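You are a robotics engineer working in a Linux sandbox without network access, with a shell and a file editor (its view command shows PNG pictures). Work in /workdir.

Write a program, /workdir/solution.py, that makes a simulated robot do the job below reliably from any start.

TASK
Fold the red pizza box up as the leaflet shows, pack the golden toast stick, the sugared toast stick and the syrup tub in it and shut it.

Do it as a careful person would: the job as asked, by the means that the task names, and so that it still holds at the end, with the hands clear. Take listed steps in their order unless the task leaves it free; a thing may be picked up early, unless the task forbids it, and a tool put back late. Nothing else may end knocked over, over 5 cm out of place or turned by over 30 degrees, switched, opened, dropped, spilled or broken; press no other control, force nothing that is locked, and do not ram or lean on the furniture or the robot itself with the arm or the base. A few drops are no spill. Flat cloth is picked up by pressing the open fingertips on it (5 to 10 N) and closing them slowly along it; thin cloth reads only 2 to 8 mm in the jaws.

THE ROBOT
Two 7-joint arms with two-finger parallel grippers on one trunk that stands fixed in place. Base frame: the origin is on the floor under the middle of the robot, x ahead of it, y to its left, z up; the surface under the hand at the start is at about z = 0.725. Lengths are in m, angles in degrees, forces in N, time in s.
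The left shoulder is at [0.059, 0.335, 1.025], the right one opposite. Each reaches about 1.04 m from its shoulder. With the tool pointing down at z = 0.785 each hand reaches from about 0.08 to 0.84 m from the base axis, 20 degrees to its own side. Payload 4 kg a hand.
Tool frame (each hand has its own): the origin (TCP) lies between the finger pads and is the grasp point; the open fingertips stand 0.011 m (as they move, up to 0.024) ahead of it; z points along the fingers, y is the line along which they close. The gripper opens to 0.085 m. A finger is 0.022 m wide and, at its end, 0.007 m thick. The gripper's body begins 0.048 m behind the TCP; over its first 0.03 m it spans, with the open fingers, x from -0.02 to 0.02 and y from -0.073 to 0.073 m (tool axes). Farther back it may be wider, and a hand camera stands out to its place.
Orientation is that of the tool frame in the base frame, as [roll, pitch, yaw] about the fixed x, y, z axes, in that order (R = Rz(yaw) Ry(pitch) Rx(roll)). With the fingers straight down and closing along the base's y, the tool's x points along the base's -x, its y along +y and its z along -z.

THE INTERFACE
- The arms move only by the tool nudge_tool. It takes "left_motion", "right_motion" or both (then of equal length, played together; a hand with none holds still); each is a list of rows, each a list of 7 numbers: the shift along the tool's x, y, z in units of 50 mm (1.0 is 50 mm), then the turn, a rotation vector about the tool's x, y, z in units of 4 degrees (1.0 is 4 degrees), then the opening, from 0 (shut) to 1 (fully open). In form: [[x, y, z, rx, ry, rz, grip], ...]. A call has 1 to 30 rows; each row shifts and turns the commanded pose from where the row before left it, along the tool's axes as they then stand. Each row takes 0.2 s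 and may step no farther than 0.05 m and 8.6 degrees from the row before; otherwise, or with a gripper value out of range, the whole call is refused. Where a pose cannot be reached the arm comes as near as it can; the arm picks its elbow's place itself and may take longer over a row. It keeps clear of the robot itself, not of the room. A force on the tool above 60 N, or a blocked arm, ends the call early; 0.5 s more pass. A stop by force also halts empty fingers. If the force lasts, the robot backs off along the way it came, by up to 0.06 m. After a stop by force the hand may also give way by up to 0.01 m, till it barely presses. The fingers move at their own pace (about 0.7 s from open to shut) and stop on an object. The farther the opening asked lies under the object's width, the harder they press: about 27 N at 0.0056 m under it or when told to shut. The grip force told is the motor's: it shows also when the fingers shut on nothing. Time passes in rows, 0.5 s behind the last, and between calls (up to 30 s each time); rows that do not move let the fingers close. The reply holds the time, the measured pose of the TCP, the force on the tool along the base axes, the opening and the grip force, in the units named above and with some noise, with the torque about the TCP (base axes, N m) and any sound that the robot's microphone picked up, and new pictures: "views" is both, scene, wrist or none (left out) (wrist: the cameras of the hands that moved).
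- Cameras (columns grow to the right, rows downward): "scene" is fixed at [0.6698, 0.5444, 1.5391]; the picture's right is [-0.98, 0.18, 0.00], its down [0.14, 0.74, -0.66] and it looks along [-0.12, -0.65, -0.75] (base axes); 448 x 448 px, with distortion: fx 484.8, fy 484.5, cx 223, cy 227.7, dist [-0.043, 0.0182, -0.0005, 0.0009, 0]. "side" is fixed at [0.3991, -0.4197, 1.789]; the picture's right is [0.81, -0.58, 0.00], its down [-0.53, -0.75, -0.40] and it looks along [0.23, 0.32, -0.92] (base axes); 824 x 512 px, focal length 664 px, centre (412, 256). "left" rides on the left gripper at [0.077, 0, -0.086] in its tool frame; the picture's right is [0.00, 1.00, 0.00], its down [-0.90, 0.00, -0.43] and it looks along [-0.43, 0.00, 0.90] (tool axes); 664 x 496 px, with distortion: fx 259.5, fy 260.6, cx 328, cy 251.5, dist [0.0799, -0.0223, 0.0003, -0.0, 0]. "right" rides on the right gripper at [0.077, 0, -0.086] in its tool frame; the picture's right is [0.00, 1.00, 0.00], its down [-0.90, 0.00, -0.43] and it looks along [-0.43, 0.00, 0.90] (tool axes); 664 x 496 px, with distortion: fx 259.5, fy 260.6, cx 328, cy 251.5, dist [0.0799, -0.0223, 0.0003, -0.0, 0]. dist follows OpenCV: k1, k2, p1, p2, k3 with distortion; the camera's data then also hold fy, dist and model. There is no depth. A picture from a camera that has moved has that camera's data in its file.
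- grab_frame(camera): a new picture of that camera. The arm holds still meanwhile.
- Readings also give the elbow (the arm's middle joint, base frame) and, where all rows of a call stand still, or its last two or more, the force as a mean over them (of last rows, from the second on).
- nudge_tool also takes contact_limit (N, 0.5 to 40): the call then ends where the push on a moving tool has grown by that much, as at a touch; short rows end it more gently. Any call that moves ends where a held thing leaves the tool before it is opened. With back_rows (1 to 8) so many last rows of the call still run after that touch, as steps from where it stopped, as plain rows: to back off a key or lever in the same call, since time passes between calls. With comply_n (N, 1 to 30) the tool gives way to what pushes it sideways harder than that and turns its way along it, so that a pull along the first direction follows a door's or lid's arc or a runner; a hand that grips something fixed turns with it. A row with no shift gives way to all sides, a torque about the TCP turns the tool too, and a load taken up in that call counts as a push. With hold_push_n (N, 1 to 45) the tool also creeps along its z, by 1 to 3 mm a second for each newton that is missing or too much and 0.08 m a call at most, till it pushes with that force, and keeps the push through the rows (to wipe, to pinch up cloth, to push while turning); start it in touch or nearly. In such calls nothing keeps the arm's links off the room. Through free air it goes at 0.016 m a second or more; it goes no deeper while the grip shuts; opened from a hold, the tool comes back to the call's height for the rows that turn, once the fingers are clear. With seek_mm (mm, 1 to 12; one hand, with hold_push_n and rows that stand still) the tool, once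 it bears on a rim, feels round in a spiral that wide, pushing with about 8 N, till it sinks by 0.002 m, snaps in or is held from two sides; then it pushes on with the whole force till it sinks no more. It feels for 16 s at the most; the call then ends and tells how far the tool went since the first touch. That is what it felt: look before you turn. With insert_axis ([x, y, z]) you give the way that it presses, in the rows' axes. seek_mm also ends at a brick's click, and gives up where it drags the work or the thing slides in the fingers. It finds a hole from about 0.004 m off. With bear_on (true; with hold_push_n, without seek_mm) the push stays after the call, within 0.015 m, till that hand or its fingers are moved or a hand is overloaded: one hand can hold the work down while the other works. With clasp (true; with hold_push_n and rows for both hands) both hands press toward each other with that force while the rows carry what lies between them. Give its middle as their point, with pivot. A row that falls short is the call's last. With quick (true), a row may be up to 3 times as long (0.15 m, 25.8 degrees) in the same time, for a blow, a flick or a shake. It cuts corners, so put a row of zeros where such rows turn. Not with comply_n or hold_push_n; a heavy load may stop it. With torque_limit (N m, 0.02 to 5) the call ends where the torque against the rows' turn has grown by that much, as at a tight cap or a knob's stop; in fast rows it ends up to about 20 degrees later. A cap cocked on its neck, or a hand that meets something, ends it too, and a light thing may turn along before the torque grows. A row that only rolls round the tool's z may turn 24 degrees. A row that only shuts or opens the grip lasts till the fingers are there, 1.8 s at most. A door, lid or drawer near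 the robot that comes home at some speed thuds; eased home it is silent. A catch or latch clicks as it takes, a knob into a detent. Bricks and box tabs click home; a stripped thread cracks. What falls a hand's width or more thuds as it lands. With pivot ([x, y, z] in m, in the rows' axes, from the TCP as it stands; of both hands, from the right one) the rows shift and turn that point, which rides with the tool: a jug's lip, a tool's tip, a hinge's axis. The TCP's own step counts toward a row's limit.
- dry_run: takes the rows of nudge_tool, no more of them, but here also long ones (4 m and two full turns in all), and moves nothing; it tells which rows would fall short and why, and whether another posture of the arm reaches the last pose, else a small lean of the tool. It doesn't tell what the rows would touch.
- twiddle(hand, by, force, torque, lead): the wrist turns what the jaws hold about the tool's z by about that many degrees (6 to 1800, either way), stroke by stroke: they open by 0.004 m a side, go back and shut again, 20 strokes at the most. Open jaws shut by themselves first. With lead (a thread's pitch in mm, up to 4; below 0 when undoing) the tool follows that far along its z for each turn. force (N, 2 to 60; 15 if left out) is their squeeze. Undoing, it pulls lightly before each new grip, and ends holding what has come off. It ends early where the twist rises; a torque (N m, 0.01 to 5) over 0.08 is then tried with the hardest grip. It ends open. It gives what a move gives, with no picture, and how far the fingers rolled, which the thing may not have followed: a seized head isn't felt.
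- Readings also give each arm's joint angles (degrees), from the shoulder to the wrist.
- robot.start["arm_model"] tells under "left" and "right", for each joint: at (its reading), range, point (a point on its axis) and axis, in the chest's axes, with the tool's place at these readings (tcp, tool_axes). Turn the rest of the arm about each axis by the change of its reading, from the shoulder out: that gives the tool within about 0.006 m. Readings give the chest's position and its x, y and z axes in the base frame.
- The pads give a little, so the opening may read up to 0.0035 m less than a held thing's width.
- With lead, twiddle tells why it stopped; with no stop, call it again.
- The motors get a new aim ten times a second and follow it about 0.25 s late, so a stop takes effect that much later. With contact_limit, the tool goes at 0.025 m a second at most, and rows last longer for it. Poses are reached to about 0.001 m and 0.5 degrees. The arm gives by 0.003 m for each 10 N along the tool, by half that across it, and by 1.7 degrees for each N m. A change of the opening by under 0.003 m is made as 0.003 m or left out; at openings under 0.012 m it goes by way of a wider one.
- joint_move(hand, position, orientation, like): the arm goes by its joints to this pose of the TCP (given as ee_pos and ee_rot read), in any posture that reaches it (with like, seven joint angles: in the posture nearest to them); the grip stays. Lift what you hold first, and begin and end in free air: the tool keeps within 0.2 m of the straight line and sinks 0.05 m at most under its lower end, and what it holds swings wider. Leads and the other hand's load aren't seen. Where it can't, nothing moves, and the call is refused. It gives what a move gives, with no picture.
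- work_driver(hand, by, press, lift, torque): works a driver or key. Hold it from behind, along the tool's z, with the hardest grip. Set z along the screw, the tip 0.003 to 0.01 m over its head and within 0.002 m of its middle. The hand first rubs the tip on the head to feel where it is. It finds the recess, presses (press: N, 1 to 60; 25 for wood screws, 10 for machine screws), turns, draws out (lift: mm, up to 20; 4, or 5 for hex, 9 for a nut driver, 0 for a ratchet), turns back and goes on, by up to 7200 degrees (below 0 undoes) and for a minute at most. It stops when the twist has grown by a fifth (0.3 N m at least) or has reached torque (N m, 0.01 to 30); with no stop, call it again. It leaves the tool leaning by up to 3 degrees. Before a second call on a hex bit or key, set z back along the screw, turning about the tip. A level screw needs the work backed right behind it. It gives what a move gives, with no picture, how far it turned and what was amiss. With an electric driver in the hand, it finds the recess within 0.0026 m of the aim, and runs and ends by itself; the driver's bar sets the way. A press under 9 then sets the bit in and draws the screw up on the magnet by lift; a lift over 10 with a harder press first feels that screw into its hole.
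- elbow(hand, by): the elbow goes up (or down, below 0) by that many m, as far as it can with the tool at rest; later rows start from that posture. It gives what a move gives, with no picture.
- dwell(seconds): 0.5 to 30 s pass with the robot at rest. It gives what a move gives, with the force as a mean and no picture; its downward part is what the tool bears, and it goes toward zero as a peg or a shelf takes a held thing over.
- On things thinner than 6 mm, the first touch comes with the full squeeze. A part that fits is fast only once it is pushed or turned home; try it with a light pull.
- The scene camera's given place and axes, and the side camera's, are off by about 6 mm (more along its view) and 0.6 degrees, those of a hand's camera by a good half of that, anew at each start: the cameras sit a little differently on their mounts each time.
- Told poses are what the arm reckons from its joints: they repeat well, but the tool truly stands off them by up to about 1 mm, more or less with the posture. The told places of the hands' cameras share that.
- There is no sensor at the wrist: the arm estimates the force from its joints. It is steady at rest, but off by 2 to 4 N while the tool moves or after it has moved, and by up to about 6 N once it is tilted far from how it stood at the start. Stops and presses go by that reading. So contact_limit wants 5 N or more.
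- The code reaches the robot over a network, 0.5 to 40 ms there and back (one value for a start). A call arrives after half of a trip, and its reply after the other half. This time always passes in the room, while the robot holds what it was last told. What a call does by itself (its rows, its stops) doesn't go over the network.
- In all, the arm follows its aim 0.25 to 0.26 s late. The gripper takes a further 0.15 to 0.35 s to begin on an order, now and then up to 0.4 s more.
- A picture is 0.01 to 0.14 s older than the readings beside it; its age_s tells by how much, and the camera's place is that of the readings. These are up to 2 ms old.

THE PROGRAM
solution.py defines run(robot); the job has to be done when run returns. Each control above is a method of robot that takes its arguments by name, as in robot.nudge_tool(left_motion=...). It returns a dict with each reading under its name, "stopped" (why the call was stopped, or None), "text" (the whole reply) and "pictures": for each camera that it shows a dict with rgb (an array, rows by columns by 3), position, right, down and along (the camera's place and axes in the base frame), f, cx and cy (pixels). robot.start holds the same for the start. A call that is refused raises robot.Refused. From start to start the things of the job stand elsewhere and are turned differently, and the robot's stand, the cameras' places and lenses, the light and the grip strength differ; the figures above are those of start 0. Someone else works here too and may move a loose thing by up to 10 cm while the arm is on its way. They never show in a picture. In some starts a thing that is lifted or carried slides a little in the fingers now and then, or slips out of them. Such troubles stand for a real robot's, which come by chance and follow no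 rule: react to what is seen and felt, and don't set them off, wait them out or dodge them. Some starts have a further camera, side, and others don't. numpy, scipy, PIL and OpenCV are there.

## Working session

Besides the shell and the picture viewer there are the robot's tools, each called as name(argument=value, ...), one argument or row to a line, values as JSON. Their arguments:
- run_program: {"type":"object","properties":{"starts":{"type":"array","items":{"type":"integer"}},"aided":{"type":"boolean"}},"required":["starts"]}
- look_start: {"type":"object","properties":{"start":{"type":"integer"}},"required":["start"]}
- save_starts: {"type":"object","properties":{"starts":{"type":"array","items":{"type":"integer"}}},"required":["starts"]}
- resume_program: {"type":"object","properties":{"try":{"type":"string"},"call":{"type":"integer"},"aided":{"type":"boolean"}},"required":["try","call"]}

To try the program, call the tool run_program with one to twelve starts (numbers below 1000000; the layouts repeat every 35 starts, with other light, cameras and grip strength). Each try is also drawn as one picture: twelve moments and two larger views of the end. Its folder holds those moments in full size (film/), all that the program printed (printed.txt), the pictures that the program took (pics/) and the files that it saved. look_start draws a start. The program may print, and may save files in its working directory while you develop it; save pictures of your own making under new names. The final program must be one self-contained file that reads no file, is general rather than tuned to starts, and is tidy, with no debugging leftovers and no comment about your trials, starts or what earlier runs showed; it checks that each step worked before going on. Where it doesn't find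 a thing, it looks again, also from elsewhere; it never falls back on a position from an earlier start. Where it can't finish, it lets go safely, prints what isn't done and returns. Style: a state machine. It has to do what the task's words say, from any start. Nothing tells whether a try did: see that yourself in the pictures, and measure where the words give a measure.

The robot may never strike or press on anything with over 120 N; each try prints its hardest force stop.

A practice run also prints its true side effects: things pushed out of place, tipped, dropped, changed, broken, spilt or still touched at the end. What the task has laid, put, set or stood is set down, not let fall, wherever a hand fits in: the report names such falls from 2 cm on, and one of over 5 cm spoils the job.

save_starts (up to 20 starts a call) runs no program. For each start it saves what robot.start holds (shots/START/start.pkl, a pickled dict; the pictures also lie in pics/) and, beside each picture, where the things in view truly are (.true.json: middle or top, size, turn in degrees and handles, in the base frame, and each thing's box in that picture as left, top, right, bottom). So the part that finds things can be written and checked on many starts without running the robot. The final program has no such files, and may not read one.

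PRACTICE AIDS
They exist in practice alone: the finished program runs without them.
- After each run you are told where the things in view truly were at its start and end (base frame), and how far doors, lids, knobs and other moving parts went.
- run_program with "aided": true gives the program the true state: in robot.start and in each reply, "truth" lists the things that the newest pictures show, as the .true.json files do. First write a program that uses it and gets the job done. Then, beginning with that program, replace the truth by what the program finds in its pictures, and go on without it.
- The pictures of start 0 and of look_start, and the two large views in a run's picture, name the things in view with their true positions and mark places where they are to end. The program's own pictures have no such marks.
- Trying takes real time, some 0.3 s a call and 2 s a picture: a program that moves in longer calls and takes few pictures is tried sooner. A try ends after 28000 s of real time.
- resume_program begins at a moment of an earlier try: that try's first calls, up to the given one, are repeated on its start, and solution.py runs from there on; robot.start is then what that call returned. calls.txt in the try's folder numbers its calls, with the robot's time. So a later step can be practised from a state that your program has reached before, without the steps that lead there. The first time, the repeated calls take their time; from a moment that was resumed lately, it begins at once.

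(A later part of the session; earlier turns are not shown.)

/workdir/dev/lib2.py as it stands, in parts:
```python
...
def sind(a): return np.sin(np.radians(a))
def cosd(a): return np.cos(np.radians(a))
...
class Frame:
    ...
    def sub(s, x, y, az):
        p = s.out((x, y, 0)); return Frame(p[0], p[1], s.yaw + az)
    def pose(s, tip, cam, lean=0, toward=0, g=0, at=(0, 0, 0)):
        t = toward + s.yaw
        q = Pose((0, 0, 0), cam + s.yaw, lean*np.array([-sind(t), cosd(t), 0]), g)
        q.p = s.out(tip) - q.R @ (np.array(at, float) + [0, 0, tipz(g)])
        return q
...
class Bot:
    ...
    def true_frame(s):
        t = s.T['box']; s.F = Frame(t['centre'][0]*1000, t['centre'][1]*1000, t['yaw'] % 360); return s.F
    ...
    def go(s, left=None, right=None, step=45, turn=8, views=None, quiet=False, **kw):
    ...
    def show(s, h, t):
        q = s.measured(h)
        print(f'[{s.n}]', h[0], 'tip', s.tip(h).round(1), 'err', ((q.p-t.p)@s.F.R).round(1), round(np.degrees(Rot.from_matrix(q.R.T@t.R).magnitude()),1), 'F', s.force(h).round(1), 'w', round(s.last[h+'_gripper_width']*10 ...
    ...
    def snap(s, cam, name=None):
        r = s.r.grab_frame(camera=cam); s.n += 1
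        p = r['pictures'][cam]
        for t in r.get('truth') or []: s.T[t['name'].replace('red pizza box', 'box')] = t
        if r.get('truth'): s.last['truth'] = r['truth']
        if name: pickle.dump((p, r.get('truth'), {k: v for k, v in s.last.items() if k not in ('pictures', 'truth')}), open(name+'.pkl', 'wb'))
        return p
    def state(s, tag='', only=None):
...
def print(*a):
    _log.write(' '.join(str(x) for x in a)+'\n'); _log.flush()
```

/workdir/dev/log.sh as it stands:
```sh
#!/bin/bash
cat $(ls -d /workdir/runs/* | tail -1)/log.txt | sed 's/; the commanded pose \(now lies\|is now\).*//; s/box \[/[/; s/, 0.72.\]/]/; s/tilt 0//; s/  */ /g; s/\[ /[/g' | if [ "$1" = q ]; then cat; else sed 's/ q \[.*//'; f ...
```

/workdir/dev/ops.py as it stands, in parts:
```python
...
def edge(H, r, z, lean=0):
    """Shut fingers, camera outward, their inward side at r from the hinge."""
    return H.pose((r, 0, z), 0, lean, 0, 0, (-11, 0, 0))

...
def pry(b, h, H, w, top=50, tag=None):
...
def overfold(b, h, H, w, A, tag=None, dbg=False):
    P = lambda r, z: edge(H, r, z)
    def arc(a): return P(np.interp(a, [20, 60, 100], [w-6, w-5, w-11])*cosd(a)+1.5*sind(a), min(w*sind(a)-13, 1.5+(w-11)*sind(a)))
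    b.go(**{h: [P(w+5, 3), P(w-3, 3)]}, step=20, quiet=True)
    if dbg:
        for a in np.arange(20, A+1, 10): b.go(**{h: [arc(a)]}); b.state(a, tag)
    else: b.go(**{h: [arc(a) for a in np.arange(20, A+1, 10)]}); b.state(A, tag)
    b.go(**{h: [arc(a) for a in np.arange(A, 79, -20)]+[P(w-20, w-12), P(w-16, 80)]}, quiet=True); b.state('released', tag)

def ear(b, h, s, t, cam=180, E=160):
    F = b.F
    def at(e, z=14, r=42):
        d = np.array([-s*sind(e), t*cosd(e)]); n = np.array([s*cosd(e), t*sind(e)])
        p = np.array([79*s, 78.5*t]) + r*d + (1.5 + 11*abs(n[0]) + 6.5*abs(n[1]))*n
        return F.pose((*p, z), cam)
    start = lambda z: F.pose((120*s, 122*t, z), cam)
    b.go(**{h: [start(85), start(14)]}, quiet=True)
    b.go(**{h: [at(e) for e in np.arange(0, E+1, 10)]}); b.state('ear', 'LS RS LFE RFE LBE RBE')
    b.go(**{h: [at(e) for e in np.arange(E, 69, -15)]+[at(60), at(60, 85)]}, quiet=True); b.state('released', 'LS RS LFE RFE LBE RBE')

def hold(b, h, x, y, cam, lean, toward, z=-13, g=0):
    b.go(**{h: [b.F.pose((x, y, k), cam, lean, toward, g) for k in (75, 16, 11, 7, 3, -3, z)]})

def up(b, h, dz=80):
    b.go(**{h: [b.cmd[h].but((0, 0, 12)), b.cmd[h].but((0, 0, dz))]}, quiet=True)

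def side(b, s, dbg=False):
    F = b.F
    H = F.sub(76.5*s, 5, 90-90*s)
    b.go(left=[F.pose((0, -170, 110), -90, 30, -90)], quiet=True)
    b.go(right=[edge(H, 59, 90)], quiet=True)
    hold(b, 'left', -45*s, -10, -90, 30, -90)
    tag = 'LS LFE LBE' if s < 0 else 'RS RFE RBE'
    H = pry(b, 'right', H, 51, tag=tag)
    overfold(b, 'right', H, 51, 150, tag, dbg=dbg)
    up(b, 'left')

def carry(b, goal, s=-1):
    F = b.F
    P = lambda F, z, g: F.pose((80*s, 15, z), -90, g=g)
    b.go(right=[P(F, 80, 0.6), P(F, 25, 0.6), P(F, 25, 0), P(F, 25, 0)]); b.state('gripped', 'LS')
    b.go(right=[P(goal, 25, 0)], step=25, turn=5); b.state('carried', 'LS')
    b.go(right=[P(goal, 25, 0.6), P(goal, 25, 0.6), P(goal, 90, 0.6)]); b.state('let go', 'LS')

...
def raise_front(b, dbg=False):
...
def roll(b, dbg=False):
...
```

```bash
cd /workdir; for r in 022 023 024; do echo == $r; cat runs/${r}_start26/log.txt | sed 's/; the commanded pose \(now lies\|is now\).*//; s/box \[/[/; s/, 0.72.\]/]/; s/tilt 0//; s/  */ /g; s/\[ /[/g; s/ q \[.*//' | cut -c1-160 | head -70; done
```

```text
== 022
 [0.564, -0.15] -178.0 RS=0 FW=0 RFE=0 LS=0 WT=-0 IW=-0 BW=0 LBE=0 RBE=0 LFE=-0
[1] l tip [46.1 -18.7 7.4] err [-0. -0.1 4.9] 0.1 F [3.8 -4.8 27.5] w 0.0
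 r 48.8 z 1.4 a 1.6 h -0.1 pen 2.2 F [17. -2.1 -0.2] T 33 [0.562, -0.152]
 r 47.9 z 7.4 a 8.6 h -0.2 pen 2.6 F [14.9 -2.9 -1.3] T 172 [0.562, -0.152]
 r 47.3 z 9.8 a 11.1 h -0.0 pen 2.7 F [14.7 -2.8 -1.2] T 201 [0.562, -0.152]
 r 46.8 z 12.8 a 14.3 h 0.2 pen 2.4 F [15.8 -1.7 -1. ] T 248 [0.562, -0.152]
 r 46.3 z 13.7 a 15.5 h 0.1 pen 2.7 F [15.4 -2.7 -0.8] T 248 [0.562, -0.152]
 r 45.7 z 16.1 a 18.4 h 0.0 pen 2.5 F [14.9 -2.8 -0.4] T 258 [0.562, -0.152]
 r 44.5 z 19.3 a 22.1 h 0.1 pen 2.5 F [15. -3.5 0.7] T 258 [0.562, -0.152]
 r 42.9 z 22.9 a 26.8 h -0.1 pen 2.3 F [14.6 -3. 1.2] T 283 [0.562, -0.152]
 r 41.1 z 26.3 a 31.0 h 0.0 pen 2.2 F [14.2 -3.4 1.8] T 299 [0.562, -0.152]
 r 39.2 z 29.2 a 35.0 h -0.1 pen 2.1 F [14.7 -3.9 3. ] T 310 [0.562, -0.152]
 r 34.4 z 35.5 a 43.9 h 0.1 pen 1.6 F [13.4 -4.9 4.7] T 315 [0.562, -0.152]
 r 62.3 z 69.3 a 17.0 h 54.4 pen -42.2 F [1.1 0.2 0.1] T 70 [0.562, -0.152]
[18] l tip [-46.3 -13.7 7.3] err [-1.1 1. 19.2] 0.7 F [10. -9.1 41.3] w 0.0
 r 45.0 z -1.2 a -0.0 h -1.2 pen 5.9 F [12. 1.6 9.1] T -425 [0.567, -0.155]
 r 44.0 z 1.4 a 2.6 h -0.9 pen 7.0 F [9.4 1.7 -0.9] T 53 [0.569, -0.156]
 r 43.6 z 3.6 a 4.9 h -0.7 pen 7.3 F [9.7 1.8 -1.2] T 88 [0.569, -0.156]
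 r 43.3 z 5.7 a 7.0 h -0.5 pen 7.4 F [10. 1.7 -1.1] T 105 [0.569, -0.156]
 r 42.9 z 7.1 a 8.9 h -0.8 pen 7.5 F [9.6 1.8 -1.3] T 124 [0.57, -0.156]
 r 42.4 z 9.1 a 11.2 h -0.8 pen 7.6 F [10. 2.9 -1.1] T 137 [0.57, -0.156]
 r 41.7 z 11.1 a 13.4 h -0.7 pen 7.8 F [10.2 3.7 -1.2] T 163 [0.57, -0.156]
 r 40.2 z 14.2 a 16.9 h -0.6 pen 8.3 F [11.1 3. -1. ] T 198 [0.57, -0.156]
 r 39.3 z 17.2 a 20.7 h -0.8 pen 8.1 F [11.6 3.3 0.3] T 187 [0.57, -0.156]
 r 37.3 z 20.0 a 24.5 h -1.2 pen 8.7 F [13.1 2.2 1.4] T 211 [0.57, -0.156]
 r 33.2 z 26.2 a 32.7 h -1.4 pen 8.7 F [15. 3.9 3.5] T 276 [0.571, -0.156]
 r 60.5 z 68.4 a 10.3 h 59.3 pen -40.3 F [-0.4 1.9 0.7] T -67 [0.571, -0.156]
== 023
 [0.563, -0.149] -177.0 BW=-0 LBE=0 L=0 RBE=0 LLW=0 LS=-0
[2] l tip [0.2 -249.7 221.3] err [0.2 0.2 1.3] 0.1 F [-0.7 -0.5 0.4] w 0.0
[2] r tip [-99.5 30.4 198.3] err [0.5 0.4 -1.7] 0.2 F [-0.8 0.2 0.2] w 42.3
[6] l tip [45.4 -9. 7.4] err [0.5 0.8 17.3] 0.5 F [4. -6.3 25. ] w 0.0
[8] l tip [44.5 -7.1 7.5] err [4.3 2.7 17.4] 0.8 F [9.3 -6.5 26.2] w 0.0
[8] r tip [-138. 8. 1.8] err [-9.8 3. 3.8] 1.7 F [-17.9 0.9 0. ] w 0.0
 shift 1.5 r 38.5
[9] r tip [-123.7 8.1 36.6] err [-9.3 3.1 7.1] 1.5 F [-13.2 2.4 6.8] w 0.0
 pried [0.563, -0.152] -178.0 LS=45 LBE=0 LFE=0
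 sprung [0.563, -0.152] -178.0 LS=19 LFE=0 LBE=0
[12] r tip [-134.5 5.2 8. ] err [-1.6 0.1 1.6] 0.5 F [-5.2 -0.7 -0.3] w 0.0
 20 [0.563, -0.152] -178.0 LS=23 LFE=0 LBE=0
[13] r tip [-131.3 5.4 14.9] err [-1.5 0.4 0.4] 0.4 F [-4.2 -0.6 -0.8] w 0.0
 30 [0.563, -0.152] -178.0 LS=32 LFE=0 LBE=0
[14] r tip [-126.9 5. 21.2] err [-1.6 -0.1 -0.6] 0.3 F [-4.7 -0.4 -0.9] w 0.0
 40 [0.563, -0.152] -178.0 LS=40 LFE=0 LBE=0
[15] r tip [-121. 5.3 27.5] err [-1.1 0.2 -0.6] 0.4 F [-5.6 0.9 -1.3] w 0.0
 50 [0.563, -0.152] -178.0 LS=50 LFE=0 LBE=0
[16] r tip [-114.5 5.2 32.8] err [-1. 0.2 -0.4] 0.4 F [-5. 1. -1.2] w 0.0
 60 [0.563, -0.152] -178.0 LS=60 LFE=0 LBE=0
[17] r tip [-106.4 4.9 36.8] err [-0.7 -0.1 -0.1] 0.3 F [-4.5 1.6 0.2] w 0.0
 70 [0.563, -0.152] -178.0 LS=70 LFE=0 LBE=0
[18] r tip [-98.5 4.9 39.3] err [-0.5 -0.1 0.1] 0.3 F [-4.4 1.5 -0.3] w 0.0
 80 [0.563, -0.152] -178.0 LS=79 LFE=0 LBE=0
[19] r tip [-91.7 4.7 40.2] err [-1.1 -0.3 0.2] 0.3 F [-3.9 0.5 0.3] w 0.0
 90 [0.563, -0.152] -178.0 LS=87 LFE=0 LBE=0
[20] r tip [-85.2 4.9 40.1] err [-1.4 -0.1 0.9] 0.5 F [-5.2 -0.3 1.1] w 0.0
 100 [0.563, -0.152] -178.0 LS=95 LFE=0 LBE=0
[21] r tip [-78.5 4.8 38.6] err [-1.5 -0.2 1.7] 0.5 F [-4.1 0.7 3.2] w 0.0
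 110 [0.563, -0.152] -178.0 LS=105 LFE=0 LBE=0
[22] r tip [-72. 4.9 35.2] err [-1.6 -0.1 2. ] 0.4 F [-3. 0.6 4.3] w 0.0
 120 [0.563, -0.152] -178.0 LS=116 LFE=0 LBE=0
[23] r tip [-65.5 5.2 30.2] err [-1. 0.1 2.1] 0.3 F [-2.8 -0.5 4.5] w 0.0
 130 [0.563, -0.152] -178.0 LS=129 LFE=0 LBE=0
[24] r tip [-62.4 5.1 27.1] err [-2.8 0.1 5.3] 0.7 F [-4.7 -0.4 8.2] w 0.0
 140 [0.563, -0.152] -178.0 LS=136 LFE=-2 LBE=-2
[25] r tip [-60.9 5. 24.8] err [-5.4 -0. 10.3] 1.0 F [-4.9 0.5 14.7] w 0.0
 150 [0.563, -0.152] -178.0 LS=140 LFE=-10 LBE=-10
[26] r tip [-60. 4.7 21.9] err [-7.6 -0.3 15.5] 1.2 F [-5.4 1.6 21.9] w 0.0
 160 [0.563, -0.152] -178.0 LS=145 LFE=-21 LBE=-21
 released [0.563, -0.152] -178.0 LS=76 LFE=-9 LBE=-9
[30] r tip [-79.5 15.7 23.6] err [0.5 0.6 -1.4] 0.3 F [1. 0.1 1.6] w 2.7
 gripped [0.566, -0.151] -178.0 LS=90
[31] r tip [-44.6 46.7 23.8] err [0.8 1. -1.2] 0.3 F [-0.5 -0.3 0.1] w 2.7
 carried [0.533, -0.181] 180.0 LS=90
[32] r tip [-44.5 45.8 88.6] err [1. 0.2 -1.4] 0.2 F [-0.6 0.2 -0.4] w 51.2
 let go [0.533, -0.181] 180.0 LS=76
[36] l tip [-44.8 -8. 7.4] err [0.1 1.8 17.3] 0.6 F [5.7 -3.8 22.7] w 0.0
[38] l tip [-45.7 -7.7 7.6] err [-5.4 2. 17.4] 1.2 F [-1.6 0.7 19.2] w 0.0
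[38] r tip [136.8 5.1 -0.1] err [8.9 0.1 1.9] 1.0 F [14.9 -0.4 13.4] w 0.0
 shift 0.3 r 39.7
[39] r tip [123.3 6.6 28.6] err [9.5 1.4 -1.8] 1.3 F [12.9 2.3 4.6] w 0.0
 pried [0.54, -0.183] -180.0 RS=34 RBE=0 RFE=0
 sprung [0.54, -0.183] -180.0 RS=11 RBE=0 RFE=0
[42] r tip [50.7 5.6 5.3] err [-0. 0.6 -1.1] 0.1 F [0.6 -0.1 0.3] w 0.0
 160 [0.54, -0.183] -180.0 RS=12 RBE=0 RFE=0
 released [0.54, -0.183] -180.0 RS=12 RBE=0 RFE=0
 [0.538, -0.182] -179.0 LS=76 RS=12 LFE=-9 FW=0 RBE=0 RFE=0 WT=0 LBE=-8 BW=0 IW=-0 RLW=0
== 024
 [0.533, -0.181] 180.0 LS=76 LBE=-9 LFE=-9 BW=0 IW=0 FW=0 WT=0 RS=0 LLW=0 RFE=0
[3] l tip [-46.4 -8.2 7.2] err [-1.3 1.5 20.1] 0.8 F [6.8 -4.8 27.2] w 0.0
[5] l tip [-46.6 -8.1 7.4] err [-12.3 1.5 20.2] 2.1 F [-7.9 1.3 20.9] w 0.0
[5] r tip [136.9 5.1 0. ] err [9.8 0.1 1. ] 1.5 F [16.6 1. 9.8] w 0.0
 shift 0.4 r 38.6
[6] r tip [123.7 6.8 29.9] err [10.3 1.7 0.4] 1.7 F [17.1 3.2 7.8] w 0.0
 pried [0.539, -0.183] -180.0 RS=34 RBE=0 RFE=0
 shift -3.3
 sprung [0.539, -0.183] -180.0 RS=12 RBE=0 RFE=0
[9] r tip [53.9 4.1 21.5] err [3. -0.9 9. ] 0.2 F [11.4 1.5 19.7] w 0.0
 150 [0.542, -0.184] -180.0 RS=143 RBE=-14 RFE=-14
 released [0.542, -0.184] -180.0 RS=72 RBE=-6 RFE=-6
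[13] l tip [-1.4 -29.7 7.4] err [-1.3 0.2 11.3] 0.4 F [3.3 -2. 15.4] w 0.0
[15] r tip [51.2 43.3 12.8] err [-0.3 -0.5 -1.2] 0.1 F [-2.3 1.2 0. ] w 0.0
 ear [0.542, -0.184] -179.0 RBE=161 RS=68 LS=76 LFE=-9 RFE=-6 LBE=-8
 released [0.542, -0.184] -179.0 RBE=82 LS=76 RS=55 LFE=-9 RFE=-5
[18] r tip [-51.4 44.2 13. ] err [-0. 0.4 -1. ] 0.2 F [0.3 1.4 0.6] w 0.0
 ear [0.542, -0.184] -179.0 LBE=157 LS=73 RS=55 LFE=-9 RFE=-5 RBE=82
 released [0.542, -0.184] -179.0 LBE=80 LS=68 RS=55 LFE=-8 RFE=-5 RBE=82
[23] r tip [-0.6 30.1 5.9] err [-0.6 0. 10. ] 0.1 F [6.3 3.7 22.8] w 0.0
[25] l tip [51.3 -44.2 13.5] err [-0.1 -0.3 -0.5] 0.2 F [-0.6 -1.6 0.4] w 0.0
 ear [0.542, -0.183] -179.0 RFE=160 RS=68 LBE=80 RBE=82 LS=68 LFE=-8
 released [0.542, -0.183] -179.0 LBE=80 RFE=82 RBE=82 LS=68 RS=63 LFE=-8
[28] l tip [-51. -44. 13.1] err [0.3 -0.1 -0.9] 0.2 F [1.6 -2.3 0.8] w 0.0
 ear [0.542, -0.183] -179.0 LFE=156 LS=73 LBE=80 RBE=82 RS=63 RFE=82
 released [0.542, -0.183] -179.0 LBE=80 RBE=82 LFE=80 LS=68 RS=63 RFE=82
 [0.542, -0.183] -179.0 BW=0 LBE=80 RBE=82 LFE=80 LS=68 RS=63 FW=0 WT=-0 IW=-0 RFE=82 L=-0
```

View /workdir/start0/pics/000_scene.png

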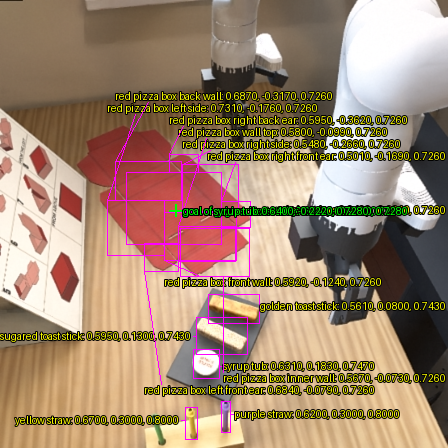

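```bash
cd /workdir; cat > dev/e9.py <<'EOF'
def main(robot):
    b = Bot(robot); F = b.true_frame(); b.state()
    s = 1
    H = F.sub(76.5*s, 5, 90-90*s)
    b.go(left=[F.pose((0, -170, 110), -90, 30, -90)], quiet=True)
    b.go(right=[edge(H, 59, 90)], quiet=True)
    hold(b, 'left', -45*s, -10, -90, 30, -90)
    tag = 'RS RFE RBE'
    H = pry(b, 'right', H, 51, tag=tag)
    overfold(b, 'right', H, 51, 130, tag)
    H = b.true_frame().sub(76.5, 5, 0)
    w = 51; h = 'right'
    P = lambda r, z: edge(H, r, z)
    def arc(a): return P(np.interp(a, [20, 60, 100], [w-6, w-5, w-11])*cosd(a)+1.5*sind(a), min(w*sind(a)-13, 1.5+(w-11)*sind(a)))
    def again(path, wait, label):
        b.go(right=[P(45, 80), P(45, 30)]+[arc(a) for a in np.arange(50, 131, 10)]+path); b.state(label, tag)
        if wait:
            b.last = b.r.dwell(seconds=wait); b.show(h, b.cmd[h]); b.go(right=[b.cmd[h]], quiet=True); b.state('waited', tag)
        b.go(right=[arc(a) for a in np.arange(130, 59, -10)]+[P(40, 40), P(40, 80)], quiet=True); b.state('released', tag)
    again([], 0, '130 again')
    again([], 5, '130 5s')
    again([], 20, '130 20s')
    again([P(-36, z) for z in (16, 12, 8)], 0, 'z8')
    again([P(-38, z) for z in (16, 12, 8, 4, 0)], 0, 'z0')
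    again([P(-40, z) for z in (16, 12, 8, 4, 0, -4, -8)], 0, 'z-8')
    again([P(-40, z) for z in (16, 12, 8, 4, 0, -4, -8)], 10, 'z-8 10s')
    b.snap('right')
EOF
cat dev/lib2.py dev/ops.py dev/e9.py > solution.py
```

```text
(no output)
```

resume_program(
  try="runs/023_start26",
  call=33,
  aided=true,
)

```text
start 26: the program ran to its end; ended at 147 s after 31 calls; force stops 0; side effects: toast box is still touched; picture: runs/027_start26/film.png
truly, at the start (base frame, m): red pizza box middle [0.563, -0.149, 0.726], turned -177.0 degrees; golden toast stick middle [0.529, 0.118, 0.743], turned -84.0 degrees; red pizza box inside top [0.563, -0.151, 0.728], turned -177.0 degrees; sugared toast stick middle [0.589, 0.12, 0.743], turned -93.0 degrees; syrup tub middle [0.654, 0.122, 0.747], turned -88.0 degrees; purple straw middle [0.62, 0.3, 0.8], turned 0.0 degrees; yellow straw middle [0.67, 0.3, 0.8], turned 0.0 degrees; red pizza box back wall middle [0.567, -0.257, 0.726], turned to -0.0 degrees (shut 90.0, open 0.0); red pizza box left back ear middle [0.669, -0.252, 0.726], turned to 0.0 degrees (shut 90.0, open 0.0); green straw middle [0.72, 0.3, 0.8], turned 0.0 degrees; red pizza box lid middle [0.572, -0.358, 0.726], turned to 0.0 degrees (shut 90.0, open 0.0); red pizza box right back ear middle [0.465, -0.261, 0.726], turned to 0.0 degrees (shut 90.0, open 0.0); purple straw cap middle [0.605, 0.37, 0.735], turned -90.0 degrees; straw holder middle [0.67, 0.3, 0.741], turned 0.0 degrees; red pizza box left lid wing middle [0.664, -0.358, 0.726], turned to 0.0 degrees (shut 90.0, open 0.0); red pizza box left side middle [0.665, -0.145, 0.726], turned to -0.0 degrees (shut 90.0, open 0.0)
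truly, at the end (base frame, m): red pizza box middle [0.542, -0.184, 0.726], turned -179.0 degrees; golden toast stick middle [0.529, 0.118, 0.743], turned -84.0 degrees; red pizza box inside top [0.542, -0.186, 0.728], turned -179.0 degrees; sugared toast stick middle [0.589, 0.12, 0.743], turned -93.0 degrees; syrup tub middle [0.654, 0.122, 0.747], turned -88.0 degrees; red pizza box left side middle [0.625, -0.183, 0.751], turned to 75.9 degrees (shut 90.0, open 0.0); red pizza box right side middle [0.469, -0.185, 0.752], turned to 97.2 degrees (shut 90.0, open 0.0); red pizza box left front ear middle [0.628, -0.076, 0.75], turned to -8.5 degrees (shut 90.0, open 0.0); red pizza box front wall middle [0.541, -0.077, 0.727], turned to 0.0 degrees (shut 90.0, open 0.0); red pizza box right back ear middle [0.45, -0.283, 0.754], turned to -45.2 degrees (shut 90.0, open 0.0); red pizza box wall top middle [0.541, -0.048, 0.727], turned to -0.0 degrees (shut 90.0, open 0.0); red pizza box right front ear middle [0.447, -0.086, 0.754], turned to -45.1 degrees (shut 90.0, open 0.0); red pizza box left back ear middle [0.63, -0.289, 0.75], turned to -8.5 degrees (shut 90.0, open 0.0); red pizza box back wall middle [0.543, -0.291, 0.727], turned to 0.5 degrees (shut 90.0, open 0.0); red pizza box inner wall middle [0.541, -0.019, 0.727], turned to -0.0 degrees (shut 90.0, open 0.0); red pizza box right lid wing middle [0.453, -0.397, 0.727], turned to 0.0 degrees (shut 90.0, open 0.0)
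truly, parts that move: red pizza box back wall turns from 90 (shut) to 0 (open) degrees: -0 at the start, -0 to 0.5 on the way, 0.5 at the end; red pizza box left back ear turns from 90 (shut) to 0 (open) degrees: 0 at the start, -8.6 to 0 on the way, -8.5 at the end; red pizza box lid turns from 90 (shut) to 0 (open) degrees: 0 at the start, -0.6 to 0 on the way, -0.6 at the end; red pizza box right back ear turns from 90 (shut) to 0 (open) degrees: 0 at the start, -78.9 to 0.1 on the way, -45.2 at the end; red pizza box left lid wing turns from 90 (shut) to 0 (open) degrees: 0 at the start, 0 to 0 on the way, 0 at the end; red pizza box left side turns from 90 (shut) to 0 (open) degrees: -0 at the start, -0 to 76 on the way, 75.9 at the end; red pizza box left front ear turns from 90 (shut) to 0 (open) degrees: -8.6 at the start, -8.6 to -8.5 on the way, -8.5 at the end; red pizza box inner wall turns from 90 (shut) to 0 (open) degrees: 0 at the start, 0 to 0 on the way, -0 at the end
```

```bash
cd /workdir; dev/log.sh
```

```text
 [0.533, -0.181] 180.0 LS=76 LBE=-9 LFE=-9 BW=0 IW=0 FW=0 WT=0 RS=0 LLW=0 RFE=0
[3] l tip [-46.4 -8.2 7.2] err [-1.3 1.5 20. ] 0.9 F [7. -5.1 27.7] w 0.0
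[5] l tip [-46.6 -8.1 7.3] err [-12.6 1.5 20.1] 2.2 F [-8.2 1.9 21. ] w 0.0
[5] r tip [136.8 4.5 0.1] err [9.7 -0.5 1.1] 1.5 F [17.4 0.2 10.6] w 0.0
 shift 0.3 r 38.7
[6] r tip [124.7 6.5 30.4] err [11.3 1.4 0.8] 1.8 F [19.2 2.8 9.6] w 0.0
 pried [0.537, -0.183] -179.0 RS=36 RBE=0 RFE=0
 shift -1.8
 sprung [0.537, -0.183] -179.0 RS=13 RBE=0 RFE=0
[9] r tip [61.3 4.2 28.6] err [-0.3 -0.8 2.5] 0.2 F [2.1 0.8 4.5] w 0.0
 130 [0.54, -0.184] -179.0 RS=128 RBE=0 RFE=0
 released [0.54, -0.184] -179.0 RS=64 RBE=0 RFE=0
[11] r tip [62.5 5.4 27.8] err [-0.5 0.3 1.7] 0.3 F [3.8 0.6 6.3] w 0.0
 130 again [0.54, -0.184] -179.0 RS=136 RBE=-2 RFE=-2
 released [0.54, -0.184] -179.0 RS=69 RBE=-1 RFE=-1
[13] r tip [62.8 5.6 28.1] err [-0.2 0.5 2. ] 0.4 F [2.7 3.4 6.1] w 0.0
 130 5s [0.54, -0.184] -179.0 RS=135 RBE=-2 RFE=-2
[13] r tip [62.5 5.5 27.9] err [-0.5 0.4 1.8] 0.4 F [2.4 3.3 5.7] w 0.0
 waited [0.54, -0.184] -179.0 RS=136 RBE=-3 RFE=-3
 released [0.54, -0.184] -179.0 RS=80 RBE=-1 RFE=-1
[16] r tip [62.6 5.4 27.6] err [-0.4 0.3 1.5] 0.2 F [2.2 1. 5.7] w 0.0
 130 20s [0.54, -0.184] -180.0 RS=136 RBE=-2 RFE=-2
[16] r tip [62.3 5.5 27.5] err [-0.7 0.4 1.4] 0.2 F [1.7 1. 5.1] w 0.0
 waited [0.54, -0.184] -180.0 RS=136 RBE=-3 RFE=-3
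 released [0.54, -0.184] -180.0 RS=81 RBE=-1 RFE=-1
[19] r tip [56. 5.4 19.7] err [4.3 0.2 11.7] 0.6 F [17.3 4.5 28. ] w 0.0
 z8 [0.541, -0.184] -180.0 RS=151 RBE=-38 RFE=-38
 released [0.541, -0.184] -180.0 RS=84 RBE=-22 RFE=-22
[21] r tip [52.4 5.5 13.4] err [2.9 0.4 13.4] 0.3 F [16.1 4.7 34.8] w 0.0
 z0 [0.541, -0.184] -180.0 RS=162 RBE=-79 RFE=-79
 released [0.541, -0.184] -180.0 RS=88 RBE=-38 RFE=-38
[23] r tip [49.9 4.9 13.5] err [2.6 -0.3 21.5] 0.6 F [19.6 5.8 48.5] w 0.0
 z-8 [0.541, -0.184] -180.0 RS=162 RBE=-79 RFE=-79
 released [0.541, -0.184] -180.0 RS=92 RBE=-40 RFE=-40
[25] r tip [50.1 4.6 13.3] err [2.8 -0.6 21.3] 0.6 F [19.5 7.5 49.8] w 0.0
 z-8 10s [0.541, -0.184] -180.0 RS=162 RBE=-79 RFE=-79
[25] r tip [49.3 4.5 13.3] err [2. -0.7 21.3] 0.6 F [18.3 7.3 50.8] w 0.0
 waited [0.542, -0.184] -179.0 RS=162 RBE=-79 RFE=-79
 released [0.542, -0.184] -179.0 RS=97 RBE=-45 RFE=-45
```

```bash
cd /workdir; python - <<'EOF'
s=open('dev/ops.py').read()
s=s.replace("""    else: b.go(**{h: [arc(a) for a in np.arange(20, A+1, 10)]}); b.state(A, tag)
""","""    else: b.go(**{h: [arc(a) for a in np.arange(20, A+1, 10)]}); b.state(A, tag)
    b.r.dwell(seconds=4)
""")
s=s.replace("H = pry(b, 'right', H, 51, tag=tag)\n    overfold(b, 'right', H, 51, 150, tag, dbg=dbg)","H = pry(b, 'right', H, 51, tag=tag)\n    H = b.true_frame().sub(76.5*s, 5, 90-90*s)\n    overfold(b, 'right', H, 51, 160, tag, dbg=dbg)")
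s=s.replace("""b.state('ear', 'LS RS LFE RFE LBE RBE')
""","""b.state('ear', 'LS RS LFE RFE LBE RBE')
    b.r.dwell(seconds=3)
""").replace("cam=180, E=160","cam=180, E=155").replace("np.arange(0, E+1, 10)]}); b.state('ear'","np.arange(-15, E+1, 10)]}); b.state('ear'")
s+='''
def nudge(b, h, s, y=-40, cam=180):
    P = lambda x, z: b.F.pose((x*s, y, z), cam)
    b.go(**{h: [P(125, 85), P(125, 35)]}, quiet=True)
    b.go(**{h: [P(100, 35), P(89-7, 35)]}, step=10); b.state('nudge', 'LS RS')
    b.go(**{h: [P(100, 35), P(105, 85)]}, step=20, quiet=True); b.state('', 'LS RS LFE RFE')
'''
open('dev/ops.py','w').write(s)
EOF
cat > dev/e10.py <<'EOF'
def main(robot):
    b = Bot(robot); F = b.true_frame(); b.state()
    b.go(left=[F.pose((0,-250,220), -90)], right=[F.pose((-100,30,200), -90, g=.5)])
    b.snap('right')
    side(b, -1)
    b.true_frame()
    b.go(left=[F.pose((0,-150,150), -90, 30, -90)], quiet=True)
    carry(b, Frame(530, -180, 180))
    b.true_frame(); b.snap('right')
    side(b, 1)
    F = b.true_frame()
    b.go(left=[F.pose((0, -30, 90), -90, 30, -90)], right=[F.pose((120, 122, 100), 180)], quiet=True)
    hold(b, 'left', 0, -30, -90, 30, -90, -4)
    ear(b, 'right', 1, 1); ear(b, 'right', -1, 1)
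    b.snap('right')
    up(b, 'left', 100)
    F = b.true_frame()
    b.go(left=[F.pose((0, -160, 130), -90, 10, -90), F.pose((120, -122, 100), 180)], right=[F.pose((0, 100, 120), 90, 20, 90)], quiet=True)
    hold(b, 'right', 0, 30, 90, 20, 90, -4)
    ear(b, 'left', 1, -1); nudge(b, 'left', 1); ear(b, 'left', -1, -1); nudge(b, 'left', -1)
    b.snap('left'); b.state()
    up(b, 'right', 100)
    b.true_frame()
    raise_front(b)
    b.true_frame()
    print('ROLL')
    roll(b, True)
    b.snap('left'); b.state()
    up(b, 'right', 100)
EOF
cat dev/lib2.py dev/ops.py dev/e10.py > solution.py
```

```text
(no output)
```

run_program(
  starts=[26],
  aided=true,
)

```text
start 26: the program ran to its end; ended at 136 s after 58 calls; force stops 2, the hardest at 66 N; side effects: toast box is still touched; picture: runs/028_start26/film.png
truly, at the start (base frame, m): red pizza box middle [0.563, -0.149, 0.726], turned -177.0 degrees; golden toast stick middle [0.529, 0.118, 0.743], turned -84.0 degrees; red pizza box inside top [0.563, -0.151, 0.728], turned -177.0 degrees; sugared toast stick middle [0.589, 0.12, 0.743], turned -93.0 degrees; syrup tub middle [0.654, 0.122, 0.747], turned -88.0 degrees; purple straw middle [0.62, 0.3, 0.8], turned 0.0 degrees; yellow straw middle [0.67, 0.3, 0.8], turned 0.0 degrees; red pizza box back wall middle [0.567, -0.257, 0.726], turned to -0.0 degrees (shut 90.0, open 0.0); red pizza box left back ear middle [0.669, -0.252, 0.726], turned to 0.0 degrees (shut 90.0, open 0.0); green straw middle [0.72, 0.3, 0.8], turned 0.0 degrees; red pizza box lid middle [0.572, -0.358, 0.726], turned to 0.0 degrees (shut 90.0, open 0.0); red pizza box right back ear middle [0.465, -0.261, 0.726], turned to 0.0 degrees (shut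 90.0, open 0.0); purple straw cap middle [0.605, 0.37, 0.735], turned -90.0 degrees; straw holder middle [0.67, 0.3, 0.741], turned 0.0 degrees; red pizza box left lid wing middle [0.664, -0.358, 0.726], turned to 0.0 degrees (shut 90.0, open 0.0); red pizza box left side middle [0.665, -0.145, 0.726], turned to -0.0 degrees (shut 90.0, open 0.0)
truly, at the end (base frame, m): red pizza box middle [0.579, -0.148, 0.726], turned -179.0 degrees; golden toast stick middle [0.529, 0.118, 0.743], turned -84.0 degrees; red pizza box inside top [0.579, -0.15, 0.728], turned -179.0 degrees; sugared toast stick middle [0.589, 0.12, 0.743], turned -93.0 degrees; syrup tub middle [0.654, 0.122, 0.747], turned -88.0 degrees; red pizza box back wall middle [0.582, -0.255, 0.726], turned to 0.1 degrees (shut 90.0, open 0.0); red pizza box right side middle [0.503, -0.15, 0.752], turned to 92.2 degrees (shut 90.0, open 0.0); red pizza box left side middle [0.659, -0.146, 0.752], turned to 83.2 degrees (shut 90.0, open 0.0); red pizza box left front ear middle [0.673, -0.044, 0.75], turned to -35.0 degrees (shut 90.0, open 0.0); red pizza box right back ear middle [0.479, -0.239, 0.753], turned to -69.3 degrees (shut 90.0, open 0.0); red pizza box left back ear middle [0.678, -0.247, 0.75], turned to -36.9 degrees (shut 90.0, open 0.0); red pizza box front wall middle [0.576, -0.041, 0.726], turned to -0.0 degrees (shut 90.0, open 0.0); red pizza box wall top middle [0.576, -0.012, 0.727], turned to -0.0 degrees (shut 90.0, open 0.0); red pizza box right front ear middle [0.493, -0.044, 0.752], turned to -15.7 degrees (shut 90.0, open 0.0); red pizza box inner wall middle [0.575, 0.017, 0.727], turned to 0.0 degrees (shut 90.0, open 0.0); red pizza box lid middle [0.584, -0.357, 0.727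], turned to -0.1 degrees (shut 90.0, open 0.0)
truly, parts that move: red pizza box back wall turns from 90 (shut) to 0 (open) degrees: -0 at the start, -0.9 to 0.4 on the way, 0.1 at the end; red pizza box left back ear turns from 90 (shut) to 0 (open) degrees: 0 at the start, -74.6 to 0 on the way, -36.9 at the end; red pizza box lid turns from 90 (shut) to 0 (open) degrees: 0 at the start, -0.3 to 0 on the way, -0.1 at the end; red pizza box right back ear turns from 90 (shut) to 0 (open) degrees: 0 at the start, -78.4 to 0.2 on the way, -69.3 at the end; red pizza box left lid wing turns from 90 (shut) to 0 (open) degrees: 0 at the start, 0 to 0.1 on the way, 0.1 at the end; red pizza box left side turns from 90 (shut) to 0 (open) degrees: -0 at the start, -0 to 159.8 on the way, 83.2 at the end; red pizza box left front ear turns from 90 (shut) to 0 (open) degrees: -0 at the start, -74.6 to -0 on the way, -35 at the end; red pizza box inner wall turns from 90 (shut) to 0 (open) degrees: 0 at the start, 0 to 0 on the way, 0 at the end
```

```bash
cd /workdir; dev/log.sh
```

```text
 [0.563, -0.149] -177.0 BW=-0 LBE=0 L=0 RBE=0 LLW=0 LS=-0
[2] l tip [0.2 -249.7 221.3] err [0.2 0.2 1.3] 0.1 F [-0.7 -0.5 0.4] w 0.0
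[2] r tip [-99.5 30.4 198.3] err [0.5 0.4 -1.7] 0.2 F [-0.8 0.2 0.2] w 42.3
[6] l tip [45.2 -8.9 7.4] err [0.2 0.9 20.3] 0.6 F [5.8 -8.2 29.5] w 0.0
[8] l tip [45.3 -7.9 7.5] err [2.7 2. 20.4] 0.8 F [9.3 -7.6 31. ] w 0.0
[8] r tip [-137.2 8. 3. ] err [-9.9 2.9 4. ] 1.9 F [-18.5 0.7 -0.6] w 0.0
 shift 0.7 r 38.3
[9] r tip [-121.9 7.8 37.4] err [-8.5 2.8 8.1] 1.6 F [-13.5 2.1 7.2] w 0.0
 pried [0.562, -0.151] -178.0 LS=46 LBE=0 LFE=-0
 shift 1.8
 sprung [0.562, -0.151] -178.0 LS=19 LBE=0 LFE=-0
[12] r tip [-60.5 5.7 22.2] err [-9.5 0.7 17.8] 1.4 F [-6.9 4. 26.6] w 0.0
 160 [0.563, -0.152] -178.0 LS=144 LBE=-19 LFE=-19
 released [0.563, -0.152] -178.0 LS=90 LBE=-39 LFE=-39
[16] r tip [-79.9 15.8 23.3] err [0.2 0.7 -1.7] 0.3 F [-0. -0.4 1.1] w 3.2
 gripped [0.566, -0.151] -178.0 LS=90
[17] r tip [-47.3 46.1 24.1] err [-1. 0.4 -0.9] 0.2 F [-0.8 1.9 1.6] w 2.7
 carried [0.534, -0.18] 180.0 LS=90
[18] r tip [-46.8 45.8 88.8] err [-0.4 0.1 -1.2] 0.2 F [0.2 1. 0.2] w 51.2
 let go [0.534, -0.179] 180.0 LS=90
[22] l tip [-46.7 -7.2 7.6] err [-1.5 2.6 20.5] 0.8 F [5.3 -4.1 26. ] w 0.0
[24] l tip [-46.8 -7.1 7.7] err [-11.4 2.5 20.5] 2.1 F [-9. 2.7 19.9] w 0.0
[24] r tip [135.4 4.9 0. ] err [8.6 -0.2 1. ] 0.9 F [14.5 -1.7 10.9] w 0.0
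 shift -1.1 r 40.1
[25] r tip [124.6 7.2 29.2] err [11.8 1.9 -1.5] 1.6 F [18.7 3.1 8.2] w 0.0
 pried [0.539, -0.182] -180.0 RS=35 RBE=0 RFE=0
 shift -1.4
 sprung [0.539, -0.182] -180.0 RS=12 RBE=0 RFE=0
[28] r tip [56.7 4.8 19.2] err [6.3 -0.4 14.8] 0.5 F [17.4 3.4 34.2] w 0.0
 160 [0.542, -0.182] -180.0 RS=149 RBE=-30 RFE=-30
 released [0.542, -0.183] -180.0 RS=92 RBE=-42 RFE=-42
[32] l tip [0.5 -28.7 7.6] err [0.5 1.2 11.5] 0.4 F [2.7 -3.4 15.7] w 0.0
 !! ['stopped in row 2 (right hand): the force on the tool passed its limit at 66 N (the readings are from after the stop)
[34] r tip [119.8 129.1 34.1] err [0. 0. 0.] 0.0 F [0.8 2.6 7. ] w 0.0
 ear [0.544, -0.181] -180.0 RBE=-38 RS=82 LS=83 RFE=-42 LFE=-37
 released [0.571, -0.149] -174.0 RS=92 RBE=-70 LS=83 RFE=-42 LFE=-36
[37] r tip [-49.3 45.8 13.1] err [-0.9 -0.7 -0.9] 0.1 F [-0.3 1.2 0.4] w 0.0
 ear [0.571, -0.15] -174.0 RS=92 LBE=-37 LS=83 RFE=-42 RBE=-70 LFE=-36
 released [0.57, -0.15] -174.0 RS=92 LS=83 RFE=-42 LBE=-37 RBE=-70 LFE=-36
[42] r tip [-1.8 29.4 6.1] err [-1.8 -0.6 10.1] 0.2 F [5.2 2. 19.5] w 0.0
 !! ['stopped in row 3 (left hand): the force on the tool passed its limit at 60 N (the readings are from after the stop)
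[44] l tip [113.7 -119.1 36. ] err [0. 0. 0.] 0.0 F [0.1 -1.1 0.1] w 0.0
 ear [0.577, -0.156] -175.0 RFE=-33 RS=85 LS=83 LBE=-37 RBE=-71 LFE=-35
 released [0.579, -0.148] -179.0 RS=93 RFE=-16 LS=83 RBE=-69 LBE=-37 LFE=-35
[47] l tip [82. -39.7 36.2] err [0.1 0.2 1.2] 0.2 F [0.4 0.1 -1.5] w 0.0
 nudge [0.579, -0.148] -179.0 RS=92 LS=83
 [0.579, -0.148] -179.0 RS=92 LS=83 RFE=-16 LFE=-35
[50] l tip [-46.8 -46.6 15.5] err [1.6 -0.2 1.5] 0.1 F [-0.3 -0.2 0.5] w 0.0
 ear [0.579, -0.148] -179.0 LS=83 RS=92 LFE=-35 RBE=-69 LBE=-37 RFE=-16
 released [0.579, -0.148] -179.0 RS=92 LS=83 RBE=-69 LFE=-35 LBE=-37 RFE=-16
 !! ['left hand out of reach, approached as far as the arm can: row 3 (row 3: joint 4 at its end (1 is at the shoulder); short by 0.03 m and 0.0 degrees)']
[34.0, 80.2, -6.4, 1.2, 6.3, 98.0, -40.1] [4.0, 51.1, 0.0, 90.3, -30.6, 43.0, -64.6]
ABORT
```

```bash
cd /workdir; python - <<'EOF'
s=open('dev/ops.py').read()
a=s.index("    def arc(a): return P(np.interp(a, [20, 60, 100]"); e=s.index("def hold(")
s=s[:a]+'''    def arc(a):
        if a <= 90: return P((w-5)*cosd(a)+1.5*sind(a), w*sind(a)-13)
        return P((w-13)*cosd(a)+1.5*sind(a), 1.5+(w-13)*sind(a)-1.5*cosd(a))
    b.go(**{h: [P(w+5, 3), P(w-3, 3)]}, step=20, quiet=True)
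    b.go(**{h: [arc(a) for a in np.linspace(20, A, 14)]}); b.state(A, tag)
    b.r.dwell(seconds=4)
    b.go(**{h: [b.cmd[h]]}); b.state('waited', tag)
    b.go(**{h: [arc(a) for a in np.linspace(A, 85, 5)]+[P(12, w-12), P(14, 80)]}, quiet=True); b.state('released', tag)

def ear(b, h, s, t, cam=180, E=155, lean=0, toward=0):
    F = b.F
    P = lambda x, y, z: F.pose((x*s, y*t, z), cam, lean, toward)
    def at(e, z=14, r=42):
        d = np.array([-sind(e), cosd(e)]); n = np.array([cosd(e), sind(e)])
        return P(*(np.array([79, 78.5]) + r*d + (1.5 + 11*abs(n[0]) + 6.5*abs(n[1]))*n), z)
    b.go(**{h: [P(118, 80, 85), P(118, 80, 14)]}, quiet=True)
    b.go(**{h: [at(e, r=35) for e in (-45, -30)]+[at(e) for e in np.arange(-15, E+1, 10)]}); b.state('ear', 'LS RS LFE RFE LBE RBE')
    b.r.dwell(seconds=3)
    b.go(**{h: [at(e) for e in np.arange(E, 69, -15)]+[at(60), at(60, 85)]}, quiet=True); b.state('released', 'LS RS LFE RFE LBE RBE')

'''+s[e:]
s=s.replace("overfold(b, 'right', H, 51, 160, tag, dbg=dbg)","overfold(b, 'right', H, 51, 152, tag, dbg=dbg)")
s=s.replace("""def nudge(b, h, s, y=-40, cam=180):
    P = lambda x, z: b.F.pose((x*s, y, z), cam)""","""def nudge(b, h, s, y=-60, cam=180, lean=0, toward=0):
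    P = lambda x, z: b.F.pose((x*s, y, z), cam, lean, toward)""").replace("[P(125, 85), P(125, 35)]","[P(120, 85), P(120, 35)]")
open('dev/ops.py','w').write(s)
s=open('dev/e10.py').read()
s=s.replace("ear(b, 'left', -1, -1); nudge(b, 'left', -1)","ear(b, 'left', -1, -1, lean=12, toward=-70); nudge(b, 'left', -1, lean=12, toward=-90)").replace("Frame(530, -180, 180)","Frame(510, -180, 180)")
open('dev/e10.py','w').write(s)
EOF
cat dev/lib2.py dev/ops.py dev/e10.py > solution.py
```

```text
(no output)
```

run_program(
  starts=[26],
  aided=true,
)

```text
start 26: the program ran to its end; ended at 192 s after 97 calls; force stops 1, the hardest at 60 N; side effects: none; picture: runs/029_start26/film.png
truly, at the start (base frame, m): red pizza box middle [0.563, -0.149, 0.726], turned -177.0 degrees; golden toast stick middle [0.529, 0.118, 0.743], turned -84.0 degrees; red pizza box inside top [0.563, -0.151, 0.728], turned -177.0 degrees; sugared toast stick middle [0.589, 0.12, 0.743], turned -93.0 degrees; syrup tub middle [0.654, 0.122, 0.747], turned -88.0 degrees; purple straw middle [0.62, 0.3, 0.8], turned 0.0 degrees; yellow straw middle [0.67, 0.3, 0.8], turned 0.0 degrees; red pizza box back wall middle [0.567, -0.257, 0.726], turned to -0.0 degrees (shut 90.0, open 0.0); red pizza box left back ear middle [0.669, -0.252, 0.726], turned to 0.0 degrees (shut 90.0, open 0.0); green straw middle [0.72, 0.3, 0.8], turned 0.0 degrees; red pizza box lid middle [0.572, -0.358, 0.726], turned to 0.0 degrees (shut 90.0, open 0.0); red pizza box right back ear middle [0.465, -0.261, 0.726], turned to 0.0 degrees (shut 90.0, open 0.0); purple straw cap middle [0.605, 0.37, 0.735], turned -90.0 degrees; straw holder middle [0.67, 0.3, 0.741], turned 0.0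 degrees; red pizza box left lid wing middle [0.664, -0.358, 0.726], turned to 0.0 degrees (shut 90.0, open 0.0); red pizza box left side middle [0.665, -0.145, 0.726], turned to -0.0 degrees (shut 90.0, open 0.0)
truly, at the end (base frame, m): red pizza box middle [0.524, -0.168, 0.726], turned -176.0 degrees; golden toast stick middle [0.529, 0.118, 0.743], turned -84.0 degrees; red pizza box inside top [0.525, -0.17, 0.728], turned -176.0 degrees; sugared toast stick middle [0.589, 0.12, 0.743], turned -93.0 degrees; syrup tub middle [0.654, 0.122, 0.747], turned -88.0 degrees; red pizza box inner wall middle [0.516, -0.063, 0.792], turned to 67.8 degrees (shut 90.0, open 0.0); red pizza box wall top middle [0.516, -0.052, 0.768], turned to 4.1 degrees (shut 90.0, open 0.0); red pizza box right back ear middle [0.479, -0.249, 0.755], turned to 91.1 degrees (shut 90.0, open 0.0); red pizza box left back ear middle [0.582, -0.245, 0.755], turned to 84.6 degrees (shut 90.0, open 0.0); red pizza box left front ear middle [0.569, -0.084, 0.756], turned to 86.1 degrees (shut 90.0, open 0.0); red pizza box front wall middle [0.517, -0.07, 0.746], turned to 49.8 degrees (shut 90.0, open 0.0); red pizza box right front ear middle [0.468, -0.092, 0.755], turned to 86.5 degrees (shut 90.0, open 0.0); red pizza box back wall middle [0.533, -0.275, 0.727], turned to 0.7 degrees (shut 90.0, open 0.0); red pizza box right side middle [0.445, -0.174, 0.752], turned to 83.2 degrees (shut 90.0, open 0.0); red pizza box left side middle [0.604, -0.162, 0.752], turned to 82.5 degrees (shut 90.0, open 0.0); red pizza box lid middle [0.54, -0.377, 0.727], turned to -0.9 degrees (shut 90.0, open 0.0)
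truly, parts that move: red pizza box back wall turns from 90 (shut) to 0 (open) degrees: -0 at the start, -0 to 0.7 on the way, 0.7 at the end; red pizza box left back ear turns from 90 (shut) to 0 (open) degrees: 0 at the start, -15.9 to 149.6 on the way, 84.6 at the end; red pizza box lid turns from 90 (shut) to 0 (open) degrees: 0 at the start, -0.9 to 0 on the way, -0.9 at the end; red pizza box right back ear turns from 90 (shut) to 0 (open) degrees: 0 at the start, -19.3 to 160.2 on the way, 91.1 at the end; red pizza box left lid wing turns from 90 (shut) to 0 (open) degrees: 0 at the start, 0 to 0.1 on the way, 0.1 at the end; red pizza box left side turns from 90 (shut) to 0 (open) degrees: -0 at the start, -0 to 141.9 on the way, 82.5 at the end; red pizza box left front ear turns from 90 (shut) to 0 (open) degrees: -0 at the start, -15.9 to 150.7 on the way, 86.1 at the end; red pizza box inner wall turns from 90 (shut) to 0 (open) degrees: 0 at the start, 0 to 115.3 on the way, 67.8 at the end
```

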